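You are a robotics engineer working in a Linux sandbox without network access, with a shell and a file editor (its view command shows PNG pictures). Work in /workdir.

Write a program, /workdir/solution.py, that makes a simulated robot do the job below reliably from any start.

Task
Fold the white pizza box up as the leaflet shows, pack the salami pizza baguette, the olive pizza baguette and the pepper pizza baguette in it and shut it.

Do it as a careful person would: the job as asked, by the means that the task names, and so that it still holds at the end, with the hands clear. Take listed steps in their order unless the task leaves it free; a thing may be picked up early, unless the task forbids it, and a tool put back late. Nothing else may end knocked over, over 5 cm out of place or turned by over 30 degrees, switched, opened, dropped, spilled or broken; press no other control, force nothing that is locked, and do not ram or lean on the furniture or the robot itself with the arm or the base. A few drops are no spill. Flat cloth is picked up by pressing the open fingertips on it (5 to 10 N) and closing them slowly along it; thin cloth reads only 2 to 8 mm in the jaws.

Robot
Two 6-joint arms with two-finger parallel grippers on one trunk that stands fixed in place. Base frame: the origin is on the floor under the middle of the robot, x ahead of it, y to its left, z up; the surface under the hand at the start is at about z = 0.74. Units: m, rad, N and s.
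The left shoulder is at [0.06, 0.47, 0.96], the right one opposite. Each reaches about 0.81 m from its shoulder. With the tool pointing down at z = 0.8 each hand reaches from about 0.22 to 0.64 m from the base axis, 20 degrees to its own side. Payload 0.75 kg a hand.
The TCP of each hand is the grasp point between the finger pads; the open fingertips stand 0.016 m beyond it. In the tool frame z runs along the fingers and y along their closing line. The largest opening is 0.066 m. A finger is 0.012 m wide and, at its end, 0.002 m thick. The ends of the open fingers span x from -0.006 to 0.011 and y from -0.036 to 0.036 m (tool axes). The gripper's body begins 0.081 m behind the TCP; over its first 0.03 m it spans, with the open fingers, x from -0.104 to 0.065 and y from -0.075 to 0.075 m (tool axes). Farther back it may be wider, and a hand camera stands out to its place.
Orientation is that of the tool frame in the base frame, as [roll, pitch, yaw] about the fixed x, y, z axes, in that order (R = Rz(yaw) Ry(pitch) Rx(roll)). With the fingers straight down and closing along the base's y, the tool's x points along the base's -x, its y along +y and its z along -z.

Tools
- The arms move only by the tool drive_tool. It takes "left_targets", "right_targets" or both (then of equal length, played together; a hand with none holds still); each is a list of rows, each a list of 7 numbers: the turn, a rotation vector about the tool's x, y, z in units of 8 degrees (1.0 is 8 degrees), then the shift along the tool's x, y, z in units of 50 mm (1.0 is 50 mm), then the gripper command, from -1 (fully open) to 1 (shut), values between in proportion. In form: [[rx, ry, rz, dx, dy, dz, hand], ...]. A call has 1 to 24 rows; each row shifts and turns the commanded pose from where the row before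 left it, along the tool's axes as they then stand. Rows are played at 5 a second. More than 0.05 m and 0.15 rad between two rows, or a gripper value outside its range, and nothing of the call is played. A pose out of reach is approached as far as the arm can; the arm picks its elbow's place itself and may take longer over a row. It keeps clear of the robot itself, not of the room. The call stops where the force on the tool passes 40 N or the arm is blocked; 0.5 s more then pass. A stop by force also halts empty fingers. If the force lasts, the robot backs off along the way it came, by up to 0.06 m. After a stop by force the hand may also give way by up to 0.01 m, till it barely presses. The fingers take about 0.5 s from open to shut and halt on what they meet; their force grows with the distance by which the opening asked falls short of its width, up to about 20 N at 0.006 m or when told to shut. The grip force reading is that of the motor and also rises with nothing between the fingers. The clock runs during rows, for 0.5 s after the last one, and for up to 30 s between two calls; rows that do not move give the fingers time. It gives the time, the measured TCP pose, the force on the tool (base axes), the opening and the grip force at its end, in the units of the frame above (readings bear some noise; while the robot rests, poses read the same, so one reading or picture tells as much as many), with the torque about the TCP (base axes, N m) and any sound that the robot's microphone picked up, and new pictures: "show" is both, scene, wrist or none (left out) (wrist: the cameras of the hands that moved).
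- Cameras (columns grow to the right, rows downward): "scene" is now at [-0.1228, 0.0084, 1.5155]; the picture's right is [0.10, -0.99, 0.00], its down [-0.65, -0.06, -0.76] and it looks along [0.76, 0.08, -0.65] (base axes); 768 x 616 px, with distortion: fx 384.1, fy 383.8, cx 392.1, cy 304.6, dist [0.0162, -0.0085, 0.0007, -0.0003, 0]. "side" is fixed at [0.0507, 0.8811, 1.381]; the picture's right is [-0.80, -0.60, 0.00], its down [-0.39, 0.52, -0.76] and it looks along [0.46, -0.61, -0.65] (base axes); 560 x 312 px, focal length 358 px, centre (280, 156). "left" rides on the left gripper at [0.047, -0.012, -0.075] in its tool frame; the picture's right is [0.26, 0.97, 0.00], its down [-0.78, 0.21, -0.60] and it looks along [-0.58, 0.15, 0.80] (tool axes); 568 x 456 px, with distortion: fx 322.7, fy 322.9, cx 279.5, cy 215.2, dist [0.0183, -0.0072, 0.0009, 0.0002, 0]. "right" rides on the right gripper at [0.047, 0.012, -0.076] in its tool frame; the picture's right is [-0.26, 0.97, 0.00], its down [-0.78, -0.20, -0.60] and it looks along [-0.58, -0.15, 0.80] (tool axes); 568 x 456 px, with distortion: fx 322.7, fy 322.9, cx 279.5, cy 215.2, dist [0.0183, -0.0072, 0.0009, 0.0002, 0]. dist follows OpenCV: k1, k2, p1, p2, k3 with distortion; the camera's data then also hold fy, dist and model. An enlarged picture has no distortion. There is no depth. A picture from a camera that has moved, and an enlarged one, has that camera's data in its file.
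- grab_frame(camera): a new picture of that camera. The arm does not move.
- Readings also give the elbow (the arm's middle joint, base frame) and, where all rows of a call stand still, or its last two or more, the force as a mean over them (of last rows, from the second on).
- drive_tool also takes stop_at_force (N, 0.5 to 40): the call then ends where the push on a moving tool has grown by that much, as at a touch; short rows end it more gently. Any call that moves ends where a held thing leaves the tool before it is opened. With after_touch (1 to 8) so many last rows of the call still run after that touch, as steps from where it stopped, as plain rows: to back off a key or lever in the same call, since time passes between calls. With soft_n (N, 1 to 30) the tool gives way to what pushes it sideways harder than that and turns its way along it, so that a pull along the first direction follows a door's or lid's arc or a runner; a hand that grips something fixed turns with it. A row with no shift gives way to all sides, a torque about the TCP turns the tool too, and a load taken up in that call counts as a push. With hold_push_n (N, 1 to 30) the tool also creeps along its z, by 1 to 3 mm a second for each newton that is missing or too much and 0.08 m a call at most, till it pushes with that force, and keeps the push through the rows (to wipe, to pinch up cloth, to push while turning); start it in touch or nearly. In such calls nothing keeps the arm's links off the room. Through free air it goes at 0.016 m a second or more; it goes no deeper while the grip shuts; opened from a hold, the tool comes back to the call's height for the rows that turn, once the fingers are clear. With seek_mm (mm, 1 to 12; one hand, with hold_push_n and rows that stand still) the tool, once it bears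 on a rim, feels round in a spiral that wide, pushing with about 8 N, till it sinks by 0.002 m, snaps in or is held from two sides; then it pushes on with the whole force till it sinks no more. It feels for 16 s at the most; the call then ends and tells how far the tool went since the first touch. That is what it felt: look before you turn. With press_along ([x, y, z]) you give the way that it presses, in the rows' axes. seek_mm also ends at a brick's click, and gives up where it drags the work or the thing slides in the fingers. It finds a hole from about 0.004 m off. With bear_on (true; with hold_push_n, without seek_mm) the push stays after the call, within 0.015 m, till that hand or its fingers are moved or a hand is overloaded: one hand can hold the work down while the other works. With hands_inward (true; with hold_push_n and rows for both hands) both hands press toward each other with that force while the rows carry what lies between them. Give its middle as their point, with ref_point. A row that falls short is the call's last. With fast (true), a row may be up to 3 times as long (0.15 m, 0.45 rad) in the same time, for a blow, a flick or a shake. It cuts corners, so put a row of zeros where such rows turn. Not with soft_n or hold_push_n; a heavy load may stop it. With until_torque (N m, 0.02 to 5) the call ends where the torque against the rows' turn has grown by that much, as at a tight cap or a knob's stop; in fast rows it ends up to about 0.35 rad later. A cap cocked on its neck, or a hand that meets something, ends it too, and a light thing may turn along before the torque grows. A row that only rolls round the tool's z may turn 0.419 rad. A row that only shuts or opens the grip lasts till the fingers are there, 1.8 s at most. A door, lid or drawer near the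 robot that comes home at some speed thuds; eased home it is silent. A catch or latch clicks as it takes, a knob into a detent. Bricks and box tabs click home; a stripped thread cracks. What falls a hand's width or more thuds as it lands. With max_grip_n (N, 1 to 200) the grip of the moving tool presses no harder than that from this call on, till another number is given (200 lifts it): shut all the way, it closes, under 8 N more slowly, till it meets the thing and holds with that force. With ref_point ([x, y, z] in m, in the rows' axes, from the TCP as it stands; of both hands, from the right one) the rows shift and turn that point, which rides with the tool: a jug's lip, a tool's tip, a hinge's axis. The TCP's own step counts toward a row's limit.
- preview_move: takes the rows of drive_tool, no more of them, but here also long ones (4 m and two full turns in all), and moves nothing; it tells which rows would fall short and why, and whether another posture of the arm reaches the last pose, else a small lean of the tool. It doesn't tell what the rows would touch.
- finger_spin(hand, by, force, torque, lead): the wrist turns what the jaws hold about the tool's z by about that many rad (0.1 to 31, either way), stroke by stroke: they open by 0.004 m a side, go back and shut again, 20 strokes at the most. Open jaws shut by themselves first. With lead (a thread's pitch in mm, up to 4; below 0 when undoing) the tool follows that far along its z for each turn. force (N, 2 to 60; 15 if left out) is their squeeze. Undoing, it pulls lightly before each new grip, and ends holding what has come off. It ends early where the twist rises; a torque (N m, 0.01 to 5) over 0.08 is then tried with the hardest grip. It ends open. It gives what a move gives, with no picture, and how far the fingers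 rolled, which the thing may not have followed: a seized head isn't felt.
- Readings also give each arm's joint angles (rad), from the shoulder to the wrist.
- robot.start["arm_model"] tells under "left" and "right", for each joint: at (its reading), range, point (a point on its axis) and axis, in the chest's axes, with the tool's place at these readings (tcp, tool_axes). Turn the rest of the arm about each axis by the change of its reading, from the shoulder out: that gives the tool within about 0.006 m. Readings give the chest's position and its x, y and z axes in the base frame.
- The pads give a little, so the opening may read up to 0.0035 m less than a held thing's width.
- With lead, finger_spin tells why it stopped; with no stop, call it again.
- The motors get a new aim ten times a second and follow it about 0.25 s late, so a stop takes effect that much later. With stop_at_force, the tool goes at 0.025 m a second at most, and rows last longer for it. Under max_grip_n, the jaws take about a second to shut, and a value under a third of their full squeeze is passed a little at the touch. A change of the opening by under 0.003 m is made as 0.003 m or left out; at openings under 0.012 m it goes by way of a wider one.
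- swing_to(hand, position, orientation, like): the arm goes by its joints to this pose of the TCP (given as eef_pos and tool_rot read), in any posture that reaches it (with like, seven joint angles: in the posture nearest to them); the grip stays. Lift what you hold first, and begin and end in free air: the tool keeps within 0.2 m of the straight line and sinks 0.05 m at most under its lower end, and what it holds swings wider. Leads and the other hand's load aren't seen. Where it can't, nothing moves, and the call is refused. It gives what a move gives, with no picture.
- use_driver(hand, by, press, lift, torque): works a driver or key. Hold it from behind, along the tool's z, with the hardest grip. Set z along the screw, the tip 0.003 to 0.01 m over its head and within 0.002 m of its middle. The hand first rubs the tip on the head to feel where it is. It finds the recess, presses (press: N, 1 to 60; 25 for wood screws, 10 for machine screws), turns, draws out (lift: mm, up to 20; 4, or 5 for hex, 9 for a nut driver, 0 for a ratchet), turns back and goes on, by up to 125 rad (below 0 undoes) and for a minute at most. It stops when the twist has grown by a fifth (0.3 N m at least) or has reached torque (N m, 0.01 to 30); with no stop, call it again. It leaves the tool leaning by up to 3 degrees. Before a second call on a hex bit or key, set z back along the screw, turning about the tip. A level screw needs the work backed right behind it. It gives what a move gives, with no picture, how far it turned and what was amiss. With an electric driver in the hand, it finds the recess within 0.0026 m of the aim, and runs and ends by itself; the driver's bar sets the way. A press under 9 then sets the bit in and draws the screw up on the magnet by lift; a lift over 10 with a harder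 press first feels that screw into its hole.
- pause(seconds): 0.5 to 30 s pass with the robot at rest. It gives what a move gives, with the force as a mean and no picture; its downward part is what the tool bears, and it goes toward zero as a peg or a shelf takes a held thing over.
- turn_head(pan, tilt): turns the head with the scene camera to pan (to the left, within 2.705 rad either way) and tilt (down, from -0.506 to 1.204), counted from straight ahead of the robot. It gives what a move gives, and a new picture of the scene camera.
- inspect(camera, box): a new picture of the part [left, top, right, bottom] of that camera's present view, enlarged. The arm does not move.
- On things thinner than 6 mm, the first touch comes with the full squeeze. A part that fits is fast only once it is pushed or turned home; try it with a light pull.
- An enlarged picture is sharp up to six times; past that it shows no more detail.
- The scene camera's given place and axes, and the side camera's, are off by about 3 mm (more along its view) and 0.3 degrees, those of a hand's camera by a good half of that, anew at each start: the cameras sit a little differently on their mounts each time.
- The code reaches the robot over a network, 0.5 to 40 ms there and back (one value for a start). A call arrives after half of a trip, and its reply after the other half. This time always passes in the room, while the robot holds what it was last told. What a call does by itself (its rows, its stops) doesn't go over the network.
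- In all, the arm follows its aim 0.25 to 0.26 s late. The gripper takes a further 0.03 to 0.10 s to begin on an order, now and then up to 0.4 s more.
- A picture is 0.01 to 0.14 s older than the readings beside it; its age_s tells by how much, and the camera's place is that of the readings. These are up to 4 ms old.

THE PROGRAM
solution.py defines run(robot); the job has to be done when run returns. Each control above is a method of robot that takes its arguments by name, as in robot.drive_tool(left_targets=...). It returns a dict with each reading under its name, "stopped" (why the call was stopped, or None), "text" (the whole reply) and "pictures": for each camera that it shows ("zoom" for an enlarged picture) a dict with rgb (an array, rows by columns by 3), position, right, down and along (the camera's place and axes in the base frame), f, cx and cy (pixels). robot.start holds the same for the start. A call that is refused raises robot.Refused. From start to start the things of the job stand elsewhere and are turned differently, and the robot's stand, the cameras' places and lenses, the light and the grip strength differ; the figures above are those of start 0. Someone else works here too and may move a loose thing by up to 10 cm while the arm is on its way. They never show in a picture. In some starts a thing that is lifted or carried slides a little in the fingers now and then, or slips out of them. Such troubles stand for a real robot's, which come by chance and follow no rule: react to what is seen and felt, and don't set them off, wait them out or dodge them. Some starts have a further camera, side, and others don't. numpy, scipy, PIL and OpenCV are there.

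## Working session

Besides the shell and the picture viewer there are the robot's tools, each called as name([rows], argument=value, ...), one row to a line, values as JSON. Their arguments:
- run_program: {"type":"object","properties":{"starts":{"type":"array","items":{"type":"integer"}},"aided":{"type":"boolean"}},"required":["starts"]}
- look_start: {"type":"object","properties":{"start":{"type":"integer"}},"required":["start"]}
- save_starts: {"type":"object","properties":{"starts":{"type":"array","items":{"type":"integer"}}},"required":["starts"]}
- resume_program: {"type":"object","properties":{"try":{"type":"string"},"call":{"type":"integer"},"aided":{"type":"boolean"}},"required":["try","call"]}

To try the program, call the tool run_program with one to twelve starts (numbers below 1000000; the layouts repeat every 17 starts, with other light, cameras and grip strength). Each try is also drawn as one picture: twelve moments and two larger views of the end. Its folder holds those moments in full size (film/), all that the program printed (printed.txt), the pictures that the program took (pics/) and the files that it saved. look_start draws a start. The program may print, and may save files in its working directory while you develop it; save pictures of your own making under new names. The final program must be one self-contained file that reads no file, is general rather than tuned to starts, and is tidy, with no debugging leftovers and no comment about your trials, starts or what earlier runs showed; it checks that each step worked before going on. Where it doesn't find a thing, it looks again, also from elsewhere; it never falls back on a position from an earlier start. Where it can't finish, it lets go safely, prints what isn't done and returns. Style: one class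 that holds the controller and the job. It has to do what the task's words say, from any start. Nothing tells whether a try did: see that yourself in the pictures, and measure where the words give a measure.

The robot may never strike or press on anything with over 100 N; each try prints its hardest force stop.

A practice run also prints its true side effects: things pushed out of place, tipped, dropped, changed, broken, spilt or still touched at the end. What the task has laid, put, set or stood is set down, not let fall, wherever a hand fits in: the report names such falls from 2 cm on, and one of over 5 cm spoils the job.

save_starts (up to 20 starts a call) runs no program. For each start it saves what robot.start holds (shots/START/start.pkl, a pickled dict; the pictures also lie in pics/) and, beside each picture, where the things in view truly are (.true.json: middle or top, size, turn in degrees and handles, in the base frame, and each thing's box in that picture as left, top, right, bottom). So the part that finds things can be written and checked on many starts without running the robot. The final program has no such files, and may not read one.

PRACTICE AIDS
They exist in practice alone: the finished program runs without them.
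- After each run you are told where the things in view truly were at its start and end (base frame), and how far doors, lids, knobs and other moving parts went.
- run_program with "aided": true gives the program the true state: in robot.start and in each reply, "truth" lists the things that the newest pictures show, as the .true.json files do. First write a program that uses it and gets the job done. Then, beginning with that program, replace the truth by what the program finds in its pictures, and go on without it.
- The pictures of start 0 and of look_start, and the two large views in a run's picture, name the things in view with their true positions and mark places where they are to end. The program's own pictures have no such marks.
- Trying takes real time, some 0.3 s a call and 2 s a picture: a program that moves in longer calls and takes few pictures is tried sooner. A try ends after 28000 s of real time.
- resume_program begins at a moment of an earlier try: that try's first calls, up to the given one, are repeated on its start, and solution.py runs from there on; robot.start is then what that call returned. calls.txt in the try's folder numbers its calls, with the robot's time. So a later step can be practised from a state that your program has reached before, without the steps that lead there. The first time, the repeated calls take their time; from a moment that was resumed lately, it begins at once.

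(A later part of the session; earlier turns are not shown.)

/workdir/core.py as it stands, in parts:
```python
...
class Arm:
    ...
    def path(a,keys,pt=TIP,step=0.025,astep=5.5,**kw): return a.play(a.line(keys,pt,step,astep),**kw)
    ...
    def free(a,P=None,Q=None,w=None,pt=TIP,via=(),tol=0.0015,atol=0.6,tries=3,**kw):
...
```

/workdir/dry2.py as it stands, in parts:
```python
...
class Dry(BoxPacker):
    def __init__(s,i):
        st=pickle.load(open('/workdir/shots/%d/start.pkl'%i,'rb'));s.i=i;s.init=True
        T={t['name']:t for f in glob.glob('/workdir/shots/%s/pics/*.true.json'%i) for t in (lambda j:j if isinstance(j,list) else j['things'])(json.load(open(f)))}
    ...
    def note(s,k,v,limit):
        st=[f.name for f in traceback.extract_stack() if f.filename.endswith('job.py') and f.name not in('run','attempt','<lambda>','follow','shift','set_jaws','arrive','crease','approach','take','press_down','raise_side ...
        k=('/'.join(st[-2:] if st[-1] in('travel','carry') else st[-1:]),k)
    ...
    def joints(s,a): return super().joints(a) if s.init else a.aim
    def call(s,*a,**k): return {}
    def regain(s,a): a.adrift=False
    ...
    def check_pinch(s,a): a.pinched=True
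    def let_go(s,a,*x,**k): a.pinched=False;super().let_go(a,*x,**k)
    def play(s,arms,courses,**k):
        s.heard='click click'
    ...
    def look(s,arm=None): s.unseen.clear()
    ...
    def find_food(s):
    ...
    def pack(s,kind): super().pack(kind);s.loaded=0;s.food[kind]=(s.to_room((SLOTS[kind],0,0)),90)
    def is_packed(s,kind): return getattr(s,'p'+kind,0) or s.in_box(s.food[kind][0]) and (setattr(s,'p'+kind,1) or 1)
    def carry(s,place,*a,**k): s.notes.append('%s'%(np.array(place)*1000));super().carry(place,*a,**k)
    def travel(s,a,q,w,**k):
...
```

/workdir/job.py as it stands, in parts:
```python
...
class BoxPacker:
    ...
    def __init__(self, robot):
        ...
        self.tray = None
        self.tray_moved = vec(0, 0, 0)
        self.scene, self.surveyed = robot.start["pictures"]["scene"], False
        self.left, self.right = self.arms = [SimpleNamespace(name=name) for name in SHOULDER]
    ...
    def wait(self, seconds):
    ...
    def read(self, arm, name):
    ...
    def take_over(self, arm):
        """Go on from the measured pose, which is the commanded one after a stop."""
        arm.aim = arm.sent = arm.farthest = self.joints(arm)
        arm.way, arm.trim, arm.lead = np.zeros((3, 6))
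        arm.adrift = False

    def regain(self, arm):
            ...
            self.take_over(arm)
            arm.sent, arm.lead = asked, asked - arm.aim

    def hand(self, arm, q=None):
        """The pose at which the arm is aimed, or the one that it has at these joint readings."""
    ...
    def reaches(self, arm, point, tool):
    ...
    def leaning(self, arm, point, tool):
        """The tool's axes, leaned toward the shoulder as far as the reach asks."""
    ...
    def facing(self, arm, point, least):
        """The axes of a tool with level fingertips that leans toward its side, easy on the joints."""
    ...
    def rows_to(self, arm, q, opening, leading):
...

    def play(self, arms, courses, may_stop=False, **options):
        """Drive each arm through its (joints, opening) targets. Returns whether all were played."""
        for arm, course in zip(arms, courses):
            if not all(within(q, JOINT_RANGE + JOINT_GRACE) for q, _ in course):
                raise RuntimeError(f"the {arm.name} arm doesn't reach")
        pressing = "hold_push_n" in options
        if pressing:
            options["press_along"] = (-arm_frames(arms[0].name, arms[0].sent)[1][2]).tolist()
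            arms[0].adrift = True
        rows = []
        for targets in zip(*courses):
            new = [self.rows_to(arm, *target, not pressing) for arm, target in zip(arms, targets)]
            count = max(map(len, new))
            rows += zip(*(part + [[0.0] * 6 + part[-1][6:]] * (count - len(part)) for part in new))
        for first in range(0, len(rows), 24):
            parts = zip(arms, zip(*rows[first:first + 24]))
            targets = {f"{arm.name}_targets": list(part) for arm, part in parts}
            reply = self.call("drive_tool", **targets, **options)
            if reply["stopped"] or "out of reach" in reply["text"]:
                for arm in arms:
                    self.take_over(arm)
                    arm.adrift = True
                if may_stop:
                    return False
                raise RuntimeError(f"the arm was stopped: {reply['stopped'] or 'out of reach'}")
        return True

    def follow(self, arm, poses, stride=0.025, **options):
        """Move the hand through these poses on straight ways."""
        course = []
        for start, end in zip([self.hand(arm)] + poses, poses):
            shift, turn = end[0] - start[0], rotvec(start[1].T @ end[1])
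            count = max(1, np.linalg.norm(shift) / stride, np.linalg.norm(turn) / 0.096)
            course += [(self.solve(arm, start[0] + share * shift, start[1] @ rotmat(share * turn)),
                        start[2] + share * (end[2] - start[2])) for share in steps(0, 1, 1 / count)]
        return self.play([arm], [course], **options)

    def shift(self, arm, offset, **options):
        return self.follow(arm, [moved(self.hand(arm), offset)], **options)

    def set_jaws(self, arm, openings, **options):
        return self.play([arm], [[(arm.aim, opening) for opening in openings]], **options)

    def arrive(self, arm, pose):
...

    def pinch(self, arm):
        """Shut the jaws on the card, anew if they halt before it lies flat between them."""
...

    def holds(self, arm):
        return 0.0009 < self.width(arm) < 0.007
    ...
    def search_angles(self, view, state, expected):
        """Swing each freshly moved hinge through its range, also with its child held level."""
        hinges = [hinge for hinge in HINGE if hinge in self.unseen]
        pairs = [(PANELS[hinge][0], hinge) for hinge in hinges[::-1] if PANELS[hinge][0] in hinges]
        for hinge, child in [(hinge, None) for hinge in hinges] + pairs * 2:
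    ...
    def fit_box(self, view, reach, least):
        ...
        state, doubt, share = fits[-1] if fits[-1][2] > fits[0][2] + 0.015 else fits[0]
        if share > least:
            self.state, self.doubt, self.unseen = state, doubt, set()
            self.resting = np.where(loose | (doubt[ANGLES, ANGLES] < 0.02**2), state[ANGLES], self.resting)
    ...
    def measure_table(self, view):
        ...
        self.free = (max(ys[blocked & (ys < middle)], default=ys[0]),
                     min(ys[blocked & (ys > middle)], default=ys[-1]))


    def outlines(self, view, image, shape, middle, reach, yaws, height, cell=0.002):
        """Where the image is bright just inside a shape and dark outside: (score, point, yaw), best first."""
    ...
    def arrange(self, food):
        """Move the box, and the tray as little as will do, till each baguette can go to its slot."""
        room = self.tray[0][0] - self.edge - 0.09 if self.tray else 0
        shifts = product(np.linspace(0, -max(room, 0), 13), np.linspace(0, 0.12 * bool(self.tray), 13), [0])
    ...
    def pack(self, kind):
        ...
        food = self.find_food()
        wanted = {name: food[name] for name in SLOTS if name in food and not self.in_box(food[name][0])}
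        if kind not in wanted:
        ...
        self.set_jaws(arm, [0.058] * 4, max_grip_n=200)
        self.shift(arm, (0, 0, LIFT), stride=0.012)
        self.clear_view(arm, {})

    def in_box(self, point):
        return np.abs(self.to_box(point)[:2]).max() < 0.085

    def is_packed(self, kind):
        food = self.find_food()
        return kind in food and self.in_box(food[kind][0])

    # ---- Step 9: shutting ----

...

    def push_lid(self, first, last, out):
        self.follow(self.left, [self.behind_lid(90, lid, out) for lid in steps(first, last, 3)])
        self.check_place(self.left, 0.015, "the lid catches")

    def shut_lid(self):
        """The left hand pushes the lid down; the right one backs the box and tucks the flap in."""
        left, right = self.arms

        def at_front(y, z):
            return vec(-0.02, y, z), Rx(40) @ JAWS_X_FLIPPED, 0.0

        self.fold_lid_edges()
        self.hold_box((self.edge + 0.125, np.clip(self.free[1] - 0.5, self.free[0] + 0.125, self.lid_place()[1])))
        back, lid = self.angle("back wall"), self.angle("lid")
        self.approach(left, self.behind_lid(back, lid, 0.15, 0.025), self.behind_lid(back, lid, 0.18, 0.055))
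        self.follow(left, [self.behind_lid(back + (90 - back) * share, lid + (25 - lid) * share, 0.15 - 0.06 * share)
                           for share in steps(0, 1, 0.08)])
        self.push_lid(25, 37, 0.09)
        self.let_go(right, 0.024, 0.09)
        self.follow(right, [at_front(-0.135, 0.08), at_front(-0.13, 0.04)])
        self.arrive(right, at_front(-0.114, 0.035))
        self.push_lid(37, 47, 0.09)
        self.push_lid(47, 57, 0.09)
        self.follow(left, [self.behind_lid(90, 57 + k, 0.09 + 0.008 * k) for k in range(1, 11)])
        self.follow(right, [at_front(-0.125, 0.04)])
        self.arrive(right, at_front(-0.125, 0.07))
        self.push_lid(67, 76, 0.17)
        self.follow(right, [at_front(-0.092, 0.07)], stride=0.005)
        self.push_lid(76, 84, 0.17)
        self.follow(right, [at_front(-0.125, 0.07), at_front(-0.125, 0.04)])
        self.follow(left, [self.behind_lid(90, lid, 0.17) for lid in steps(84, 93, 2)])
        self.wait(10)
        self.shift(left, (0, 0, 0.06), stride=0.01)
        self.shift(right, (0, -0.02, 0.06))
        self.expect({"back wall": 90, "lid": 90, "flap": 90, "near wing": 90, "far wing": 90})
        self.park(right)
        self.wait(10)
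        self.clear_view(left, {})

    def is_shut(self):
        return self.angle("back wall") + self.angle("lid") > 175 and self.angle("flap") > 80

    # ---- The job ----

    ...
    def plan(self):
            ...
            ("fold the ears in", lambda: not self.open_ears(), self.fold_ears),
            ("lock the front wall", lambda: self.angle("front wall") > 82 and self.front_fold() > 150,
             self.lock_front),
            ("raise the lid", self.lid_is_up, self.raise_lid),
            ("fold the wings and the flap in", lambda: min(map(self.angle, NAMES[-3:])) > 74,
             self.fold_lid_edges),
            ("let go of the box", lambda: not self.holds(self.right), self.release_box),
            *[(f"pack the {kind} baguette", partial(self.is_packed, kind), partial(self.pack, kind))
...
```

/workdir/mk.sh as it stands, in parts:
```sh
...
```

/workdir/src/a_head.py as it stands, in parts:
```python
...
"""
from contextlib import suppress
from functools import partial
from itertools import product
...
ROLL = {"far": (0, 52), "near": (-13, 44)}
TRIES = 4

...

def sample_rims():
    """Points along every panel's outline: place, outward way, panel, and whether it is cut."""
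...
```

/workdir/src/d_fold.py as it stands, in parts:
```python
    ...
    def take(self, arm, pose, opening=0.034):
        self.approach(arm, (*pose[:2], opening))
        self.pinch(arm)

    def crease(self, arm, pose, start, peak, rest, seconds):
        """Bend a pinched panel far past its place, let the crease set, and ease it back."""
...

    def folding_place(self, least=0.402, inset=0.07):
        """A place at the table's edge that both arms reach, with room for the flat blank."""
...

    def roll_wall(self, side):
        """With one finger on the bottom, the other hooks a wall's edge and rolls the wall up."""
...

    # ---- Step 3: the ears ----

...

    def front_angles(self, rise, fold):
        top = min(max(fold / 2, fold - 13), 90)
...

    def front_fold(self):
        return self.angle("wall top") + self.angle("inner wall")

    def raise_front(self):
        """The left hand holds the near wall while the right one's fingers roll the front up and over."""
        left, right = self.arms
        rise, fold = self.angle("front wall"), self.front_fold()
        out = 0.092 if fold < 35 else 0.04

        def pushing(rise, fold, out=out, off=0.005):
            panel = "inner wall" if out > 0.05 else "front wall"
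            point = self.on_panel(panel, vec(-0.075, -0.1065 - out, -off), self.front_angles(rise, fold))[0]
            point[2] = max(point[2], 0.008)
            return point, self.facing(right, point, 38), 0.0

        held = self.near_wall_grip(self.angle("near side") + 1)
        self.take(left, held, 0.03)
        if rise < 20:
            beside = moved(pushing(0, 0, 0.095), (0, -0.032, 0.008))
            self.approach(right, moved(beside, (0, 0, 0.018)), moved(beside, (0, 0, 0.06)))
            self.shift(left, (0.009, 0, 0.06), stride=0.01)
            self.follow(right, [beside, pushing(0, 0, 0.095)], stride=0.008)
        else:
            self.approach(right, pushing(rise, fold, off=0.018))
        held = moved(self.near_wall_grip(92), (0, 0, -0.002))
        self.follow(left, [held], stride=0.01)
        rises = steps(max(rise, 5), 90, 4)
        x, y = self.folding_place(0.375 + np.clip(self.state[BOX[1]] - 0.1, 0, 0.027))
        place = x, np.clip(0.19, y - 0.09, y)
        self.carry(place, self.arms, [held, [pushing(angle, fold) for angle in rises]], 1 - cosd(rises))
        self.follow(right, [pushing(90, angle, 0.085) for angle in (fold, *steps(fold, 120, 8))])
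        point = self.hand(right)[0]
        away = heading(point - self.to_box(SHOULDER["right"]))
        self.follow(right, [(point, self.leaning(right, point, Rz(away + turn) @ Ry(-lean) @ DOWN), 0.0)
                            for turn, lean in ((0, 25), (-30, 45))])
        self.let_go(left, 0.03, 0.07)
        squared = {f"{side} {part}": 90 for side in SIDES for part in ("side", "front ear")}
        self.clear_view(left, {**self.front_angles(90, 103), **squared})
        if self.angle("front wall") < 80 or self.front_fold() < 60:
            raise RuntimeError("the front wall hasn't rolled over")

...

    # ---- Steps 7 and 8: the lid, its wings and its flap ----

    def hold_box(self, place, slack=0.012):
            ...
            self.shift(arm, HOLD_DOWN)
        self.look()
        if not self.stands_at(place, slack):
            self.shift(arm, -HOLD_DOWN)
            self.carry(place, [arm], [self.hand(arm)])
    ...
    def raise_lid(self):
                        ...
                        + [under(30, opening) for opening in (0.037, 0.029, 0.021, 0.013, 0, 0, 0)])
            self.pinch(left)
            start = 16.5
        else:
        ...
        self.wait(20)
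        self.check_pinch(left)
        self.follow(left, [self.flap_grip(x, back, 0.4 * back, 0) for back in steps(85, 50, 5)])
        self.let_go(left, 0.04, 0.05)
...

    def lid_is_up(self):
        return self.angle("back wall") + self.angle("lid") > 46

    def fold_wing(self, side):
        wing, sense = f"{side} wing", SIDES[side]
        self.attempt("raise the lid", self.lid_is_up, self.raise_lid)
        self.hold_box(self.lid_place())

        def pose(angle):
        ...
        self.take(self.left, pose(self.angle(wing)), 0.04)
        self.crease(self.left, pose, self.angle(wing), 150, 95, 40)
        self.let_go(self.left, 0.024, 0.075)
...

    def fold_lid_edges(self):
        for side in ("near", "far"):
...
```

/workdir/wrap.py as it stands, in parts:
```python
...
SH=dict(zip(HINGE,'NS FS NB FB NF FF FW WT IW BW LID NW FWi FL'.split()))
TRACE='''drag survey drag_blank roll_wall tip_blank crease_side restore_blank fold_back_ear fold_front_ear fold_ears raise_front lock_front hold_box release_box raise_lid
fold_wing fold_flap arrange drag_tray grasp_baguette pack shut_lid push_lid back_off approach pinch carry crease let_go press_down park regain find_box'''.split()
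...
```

```bash
cd /workdir && rm -rf src_ctx11 && cp -r src src_ctx11 && cat > /tmp/ed1.py <<'E'
import sys;sys.path.insert(0,'/workdir')
from rep import rep
def between(part,a,b,new):
    f='/workdir/src/'+{'a':'a_head','b':'b_move','c':'c_see','d':'d_fold','e':'e_pack'}[part]+'.py';s=open(f).read()
    i=s.index(a);j=s.index(b,i);open(f,'w').write(s[:i]+new+s[j:])
rep('a','from contextlib import suppress\n','import re\nfrom contextlib import suppress\n',
 'TRIES = 4','FRONT = ("front wall", "wall top", "inner wall")\nTRIES = 5',
 '        self.tray_moved = vec(0, 0, 0)\n','        self.tray_moved, self.placed = vec(0, 0, 0), set()\n',
 '''def sample_rims():''','''def front_angles(rise, fold):
    """How the front's three hinges share a fold over the ears."""
    top = min(max(fold / 2, fold - 25), 90)
    return dict(zip(FRONT, (rise, top, fold - top)))


def sample_rims():''')
rep('b','''        arm.aim = arm.sent = arm.farthest = self.joints(arm)
        arm.way, arm.trim, arm.lead = np.zeros((3, 6))
        arm.adrift = False
''','''        arm.aim = arm.farthest = self.joints(arm)
        arm.way, arm.trim = np.zeros((2, 6))
        arm.lead = joint_lag(arm.aim, 0)
        arm.sent = arm.aim + arm.lead
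''','''arm.sent, arm.lead = asked, asked - arm.aim''','''arm.sent, arm.lead, arm.adrift = asked, asked - arm.aim, False''')
between('b','    def play(','    def follow(','''    def play(self, arms, courses, may_stop=False, **options):
        """Drive each arm through its (joints, opening) targets. Where it may stop, a slip of the
        card is passed over and any other stop ends the move."""
        for arm, course in zip(arms, courses):
            for (q, _), (before, _) in zip(course, [(arm.aim, 0), *course]):
                q[5] = np.unwrap([before[5], q[5]])[1]
                if not within(q, JOINT_RANGE + JOINT_GRACE):
                    raise RuntimeError(f"the {arm.name} arm doesn't reach")
        pressing = "hold_push_n" in options
        if pressing:
            options["press_along"] = (-arm_frames(arms[0].name, arms[0].sent)[1][2]).tolist()
            arms[0].adrift = True
        rows, passed = [], []
        for number, targets in enumerate(zip(*courses), 1):
            new = [self.rows_to(arm, *target, not pressing) for arm, target in zip(arms, targets)]
            count = max(map(len, new))
            rows += zip(*(part + [[0.0] * 6 + part[-1][6:]] * (count - len(part)) for part in new))
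            passed += [number] * count
        for first in range(0, len(rows), 24):
            parts = zip(arms, zip(*rows[first:first + 24]))
            targets = {f"{arm.name}_targets": list(part) for arm, part in parts}
            reply = self.call("drive_tool", **targets, **options)
            if reply["stopped"] or "out of reach" in reply["text"]:
                self.left.adrift = self.right.adrift = True
                for arm in arms:
                    self.take_over(arm)
                if not may_stop:
                    raise RuntimeError(f"the arm was stopped: {reply['stopped'] or 'out of reach'}")
                slip = re.search(r"row (\\d+).*left the tool", reply["stopped"] or "")
                if slip:
                    done = passed[first + int(slip[1]) - 1]
                    self.play(arms, [course[done:] for course in courses], may_stop, **options)
                return

''')
rep('b','        return self.play([arm], [course], **options)\n\n    def shift','        self.play([arm], [course], **options)\n\n    def shift',
 '        return self.follow(arm, [moved(self.hand(arm), offset)], **options)','        self.follow(arm, [moved(self.hand(arm), offset)], **options)',
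 '        return self.play([arm], [[(arm.aim, opening) for opening in openings]], **options)','        self.play([arm], [[(arm.aim, opening) for opening in openings]], **options)')
between('b','    def pinch(','    def holds(','')
rep('d','''        self.approach(arm, (*pose[:2], opening))
        self.pinch(arm)
''','''        self.approach(arm, (*pose[:2], opening))
        self.set_jaws(arm, [0.022, 0.013, 0, 0, 0])
        self.check_pinch(arm)
''','''            self.pinch(left)
''','''            self.check_pinch(left)
''','inset=0.07)','inset=0.08)')
between('d','    def roll_wall(','    # ---- Step 3','''    def at_foot(self, side, y, lean, width, opening, lift=0.0):
        """One fingertip on the bottom at a wall's foot, the other one this far beyond it."""
        sense = SIDES[side]
        tool = Ry(-sense * lean) @ JAWS_X
        return (*by_finger(-sense, vec(sense * 0.1, y, 0.008 + lift), tool, width)[:2], opening)

    def raise_side(self, side):
        """With one finger pressed on the bottom, the other draws a wall's edge in.

        A low wall is wedged in the jaws and rolled up with the hand; it springs back by half.
        A steeper one stands up between them and can be creased.
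        """
        arm, wall = self.left, f"{side} side"
        if side == "far":
            self.restore_blank()
            self.attempt("lift the far wall off the table", lambda: self.angle(wall) > 9, self.tip_blank)
        elif self.angle(wall) < 24:
            self.attempt("bring the blank to the table's edge",
                         lambda: (np.abs(self.way_to_edge()) < (0.007, 0.02, 1)).all(), self.drag_blank)
        y, low = self.wall_spot(), self.angle(wall) < 24
        lean, force, grip = (ROLL[side][0], 6, 8) if low else (0, 10, 200)
        span = 0.004 + WALL * cosd(self.angle(wall) - lean) if low else 0.015
        pose = partial(self.at_foot, side, y, lean)
        self.approach(arm, pose(0.06, 0.06), pose(0.06, 0.06, 0.065))
        self.press_down(arm, force)
        squeeze = [pose(max(opening, span), opening) for opening in steps(0.06, max(span - 0.008, 0.013), 0.004)]
        self.follow(arm, squeeze + squeeze[-1:] * 2, hold_push_n=force, max_grip_n=grip, may_stop=True)
        if self.width(arm) > 0.022:
            self.roll_wall(side, y, lean)
        else:
            self.crease_wall(side, y)

    def roll_wall(self, side, y, first):
        arm, wall, last = self.left, f"{side} side", ROLL[side][1]
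        pose, width = partial(self.at_foot, side, y), self.width(arm)
        self.follow(arm, [pose(lean, width, arm.opening) for lean in steps(first, last, 2.4)],
                    hold_push_n=6, may_stop=True)
        self.press_down(arm, 6, bear_on=True, may_stop=True)
        self.wait(20)
        self.follow(arm, [pose(last - 17, width, OPEN, 0.01)], max_grip_n=200)
        self.regain(arm)
        self.follow(arm, [pose(0, width, OPEN, 0.06)])
        self.clear_view(arm, {wall: 0.58 * (self.angle(wall) + last - first)})

    def crease_wall(self, side, y):
        arm, wall, sense = self.left, f"{side} side", SIDES[side]

        def bent(angle):
            pose = self.grip_on(wall, (sense * 0.113, y), 90 + 90 * sense, {wall: angle}, sense > 0)
            return moved(pose, (0, 0, 0.002))

        self.regain(arm)
        self.follow(arm, [bent(90)] * 4, may_stop=True)
        self.check_pinch(arm)
        if not self.stands_at(self.folding_place(), 0.01):
            self.carry(self.folding_place(), [arm], [bent(90)])
        self.crease(arm, bent, 90, 144, 86, 30)
        self.let_go(arm, back=0.075)
        self.clear_view(arm, {wall: 84})

''')
between('d','    def front_angles(','    # ---- Steps 7 and 8','''    def front_fold(self):
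        return self.angle("wall top") + self.angle("inner wall")

    def raise_front(self):
        """The left hand holds the near wall while the right one's fingers roll the front up and over."""
        left, right = self.arms
        rise, fold = self.angle("front wall"), self.front_fold()
        curled = rise + fold > 140

        def pushing(rise, fold, out=0.04 if curled else 0.092, off=0.005):
            panel = "front wall" if curled else "inner wall"
            point = self.on_panel(panel, vec(-0.07, -0.1065 - out, -off), front_angles(rise, fold))[0]
            point[2] = max(point[2], 0.008)
            return point, self.facing(right, point, 38), 0.0

        if rise < 20:
            self.restore_blank()
        y = self.folding_place()[1]
        place = self.folding_place(0.375 + np.clip(y - 0.1, 0, 0.027))[0], np.clip(0.19, y - 0.09, y)
        held = self.near_wall_grip(self.angle("near side") + 1)
        self.take(left, held, 0.03)
        if rise < 20:
            beside = moved(pushing(0, 0, 0.095), (0, -0.032, 0.008))
            self.approach(right, moved(beside, (0, 0, 0.018)), moved(beside, (0, 0, 0.06)))
            self.shift(left, (0.009, 0, 0.06), stride=0.01)
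            self.follow(right, [beside, pushing(0, 0, 0.095)], stride=0.008)
        else:
            self.carry(place, [left], [held])
            self.approach(right, pushing(rise, fold, off=0.018))
        held = moved(self.near_wall_grip(92), (0, 0, -0.002))
        self.follow(left, [held], stride=0.01)
        rises = steps(max(rise, 5), 90, 4)
        self.carry(place, self.arms, [held, [pushing(angle, fold) for angle in rises]], 1 - cosd(rises))
        if not curled:
            self.follow(right, [pushing(90, angle, 0.083) for angle in (fold, *steps(fold, 120, 8))])
        point = self.hand(right)[0]
        away = heading(point - self.to_box(SHOULDER["right"]))
        self.follow(right, [(point, self.leaning(right, point, Rz(away + turn) @ Ry(-lean) @ DOWN), 0.0)
                            for turn, lean in ((0, 25), (-30, 45))])
        self.let_go(left, 0.03, 0.07)
        squared = {f"{side} {part}": 90 for side in SIDES for part in ("side", "front ear")}
        self.expect({**front_angles(87, 115), **squared})
        self.unseen -= set(FRONT[1:])
        self.clear_view(left, {})
        if self.angle("front wall") < 75:
            raise RuntimeError("the front wall has fallen back")

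    def lock_front(self):
        """The left hand straddles the front, squeezes the inner wall down and rocks it while the
        right one presses on top, till the tabs click."""
        self.raise_front()
        (left, right), x = self.arms, 0.045
        pitch = next((pitch for pitch in range(0, 30, 3)
                      if self.reaches(left, vec(x, -0.108, 0.01), Rx(3) @ Ry(-pitch) @ DOWN)), 30)

        def pose(fold, lift=0.0, gap=0.004):
            point = self.on_panel("inner wall", vec(x, -0.2036, -0.0025), front_angles(90, fold))[0]
            return by_finger(1, point + (0, 0, lift), Rx(-3) @ Ry(-pitch) @ DOWN, point[1] + 0.108 + gap)

        self.approach(left, pose(105, 0.025, 0.011), pose(105, 0.06, 0.011))
        self.follow(left, [pose(105, 0, 0.011)] + [pose(fold) for fold in (110, 114, 118)], stride=0.008)
        slant = self.hand(right)[1]
        self.follow(right, [(vec(-0.085, -0.125, 0.085), slant, 0.006)])
        self.heard = ""
        self.follow(left, [pose(fold, -0.003) for fold in steps(118, 136, 5)], may_stop=True)
        self.check_place(left, 0.018, "the fingers have landed on the front wall")
        self.follow(left, [pose(fold, -0.004, 0.002) for fold in (*steps(136, 160, 5), 160, 160)]
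                    + [(*pose(fold, 0, 0)[:2], 0.0) for fold in (165, 170, 175, 180, 180, 180)]
                    + [(*pose(180, lift, 0)[:2], 0.0) for lift in (0.002, 0.004, 0.006, 0.008, 0.008)],
                    may_stop=True)
        top = vec(-0.07, self.hand(left, self.joints(left))[0][1], 0.061) - 0.006 * slant[:, 0]
        self.arrive(right, (top, slant, 0.006))
        self.shift(right, (0, 0, -0.028), stride=0.005, may_stop=True)
        for number, roll in enumerate((-10, 3) * 6):
            tool = Rx(roll) @ Ry(-pitch) @ DOWN
            point = by_finger(-1, vec(x, -0.108, 0.013), tool, self.width(left))[0]
            self.follow(left, [(point, tool, 0.0)] * 3, stride=0.002, may_stop=True)
            if roll > 0 and self.heard.count("click") >= 2:
                break
        self.shift(right, (0, 0, 0.06), stride=0.012)
        self.expect(front_angles(90, 180) if "click" in self.heard else front_angles(50, 115))
        self.park(right)
        self.let_go(left, 0.04, 0.07)
        self.clear_view(left, {})

    def front_is_locked(self):
        return self.angle("front wall") > 82 and self.front_fold() > 150

''')
between('d','    def lid_is_up(','    def fold_wing(','''    def lid_slope(self):
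        return self.angle("back wall") + self.angle("lid")

    def hold_open_box(self):
        self.attempt("raise the lid", lambda: self.lid_slope() > 45, self.raise_lid)
        self.hold_box(self.lid_place())

''')
s=open('/workdir/src/d_fold.py').read()
s=s.replace('''        self.attempt("raise the lid", self.lid_is_up, self.raise_lid)
        self.hold_box(self.lid_place())
''','''        self.hold_open_box()
''');s=s[:s.index('    def fold_lid_edges(')];s=s.replace('self.angle(wing), 150, 95, 40)','self.angle(wing), 151, 95, 50)')
open('/workdir/src/d_fold.py','w').write(s)
rep('c','''        hinges = [hinge for hinge in HINGE if hinge in self.unseen]
''','''        if self.unseen.issuperset(FRONT):
            curls = [list(front_angles(*curl).values()) for curl in product(range(30, 91, 6), range(60, 181, 30))]
            states = np.tile(state, (len(curls) + 1, 1))
            states[1:, [HINGE[hinge] for hinge in FRONT]] = np.radians(curls)
            state = self.likeliest(view, states, 3, 3 * np.abs(states - expected)[:, ANGLES].sum(1))
        hinges = [hinge for hinge in HINGE if hinge in self.unseen]
''','''        if share > least:
            self.state,''','''        least *= 0.7 if self.lid_slope() > 150 else 1
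        if share > least:
            self.state,''','''default=ys[-1]))


''','''default=ys[-1]))

''')
rep('e','self.edge - 0.09 if','self.edge - 0.06 if',
 'if name in food and not self.in_box(food[name][0])}','if name in food and name not in self.placed}',
 '''        self.shift(arm, (0, 0, LIFT), stride=0.012)
        self.clear_view(arm, {})
''','''        self.placed.add(kind)
        self.shift(arm, (0, 0, LIFT), stride=0.012)
        self.clear_view(arm, {})
''','''        self.look()
        food = self.find_food()
''','''        self.placed.discard(kind)
        self.look()
        food = self.find_food()
''')
between('e','    def in_box(','    # ---- Step 9','''    def is_packed(self, kind):
        food = self.find_food() if kind in self.placed else {}
        return kind in food and np.abs(self.to_box(food[kind][0])[:2]).max() < 0.085

''')
between('e','    def push_lid(','    # ---- The job','''    def push_lid(self, first, last, out):
        self.follow(self.left, [self.behind_lid(90, lid, out) for lid in steps(first, last, 3)])
        self.check_place(self.left, 0.011, "the lid catches")

    def lower_lid(self):
        """Push the lid over while the right hand holds the near wall, leaned out for the wing to enter."""
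        left, right = self.arms
        self.attempt("fold the flap in", lambda: self.angle("flap") > 70, self.fold_flap)
        self.hold_box((self.edge + 0.125, np.clip(self.free[1] - 0.5, self.free[0] + 0.125, self.lid_place()[1])))
        back, lid = self.angle("back wall"), self.angle("lid")
        self.approach(left, self.behind_lid(back, lid, 0.15, 0.025), self.behind_lid(back, lid, 0.18, 0.055))
        self.follow(left, [self.behind_lid(back + (90 - back) * share, lid + (25 - lid) * share, 0.15 - 0.06 * share)
                           for share in steps(0, 1, 0.08)])
        point, tool, _ = self.hand(right)
        self.follow(right, [(point - (0.002, 0, 0), Ry(-5) @ tool, 0.0)] * 4, max_grip_n=10)
        self.push_lid(25, 38, 0.09)
        self.let_go(right, 0.024, 0.09)

    def shut_lid(self):
        """The left hand pushes the lid down; the right one backs the box and tucks the flap in."""
        left, right = self.arms

        def at_front(y, z):
            return vec(-0.02, y, z), Rx(40) @ JAWS_X_FLIPPED, 0.0

        if self.lid_slope() < 128:
            self.lower_lid()
            self.follow(right, [at_front(-0.135, 0.08), at_front(-0.13, 0.04)])
            self.arrive(right, at_front(-0.114, 0.035))
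        else:
            self.approach(right, at_front(-0.114, 0.035), at_front(-0.14, 0.06))
            self.approach(left, self.behind_lid(90, 38, 0.09, 0.015))
        for first, last in ((38, 45), (45, 51), (51, 57)):
            self.push_lid(first, last, 0.09)
        self.follow(left, [self.behind_lid(90, 57 + k, 0.09 + 0.008 * k) for k in range(1, 11)])
        self.follow(right, [at_front(-0.125, 0.04)])
        self.arrive(right, at_front(-0.125, 0.07))
        self.push_lid(67, 76, 0.17)
        self.follow(right, [at_front(-0.092, 0.07)], stride=0.005)
        self.push_lid(76, 84, 0.17)
        self.follow(right, [at_front(-0.125, 0.07), at_front(-0.125, 0.04)])
        self.follow(left, [self.behind_lid(90, lid, 0.17) for lid in steps(84, 93, 2)])
        self.expect(dict.fromkeys(carried_by("back wall"), 90))
        self.wait(10)
        self.shift(left, (0, 0, 0.06), stride=0.01)
        self.shift(right, (0, -0.02, 0.06))
        self.park(right)
        self.wait(10)
        self.clear_view(left, {})

    def is_shut(self):
        return self.lid_slope() > 174 and self.angle("flap") > 45

''')
rep('e','''            ("lock the front wall", lambda: self.angle("front wall") > 82 and self.front_fold() > 150,
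             self.lock_front),
            ("raise the lid", self.lid_is_up, self.raise_lid),
            ("fold the wings and the flap in", lambda: min(map(self.angle, NAMES[-3:])) > 74,
             self.fold_lid_edges),
''','''            ("lock the front wall", self.front_is_locked, self.lock_front),
            ("raise the lid", lambda: self.lid_slope() > 45, self.raise_lid),
            ("fold the near wing in", stands("near wing", 81.5), partial(self.fold_wing, "near")),
            ("fold the far wing in", stands("far wing", 81.5), partial(self.fold_wing, "far")),
            ("fold the flap in", stands("flap", 74), self.fold_flap),
''')
rep('wrap.py','roll_wall tip_blank crease_side','raise_side roll_wall tip_blank crease_wall lower_lid take')
rep('dry2.py',"'raise_side','fold_lid_edges',","'hold_open_box',",
 "    def is_packed(s,kind): return getattr(s,'p'+kind,0) or s.in_box(s.food[kind][0]) and (setattr(s,'p'+kind,1) or 1)\n","")
E
python3 /tmp/ed1.py && ./mk.sh && time python3 dry2.py
```

```text
Traceback (most recent call last):
  File "/tmp/ed1.py", line 6, in <module>
    rep('a','from contextlib import suppress\n','import re\nfrom contextlib import suppress\n',
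    ~~~^^^^^^^^^^^^^^^^^^^^^^^^^^^^^^^^^^^^^^^^^^^^^^^^^^^^^^^^^^^^^^^^^^^^^^^^^^^^^^^^^^^^^^^^
  File "/workdir/rep.py", line 4, in rep
    assert s.count(a)==1,(s.count(a),a)
           ^^^^^^^^^^^^^
AssertionError: (0, '        self.tray_moved = vec(0, 0, 0)\n')
```

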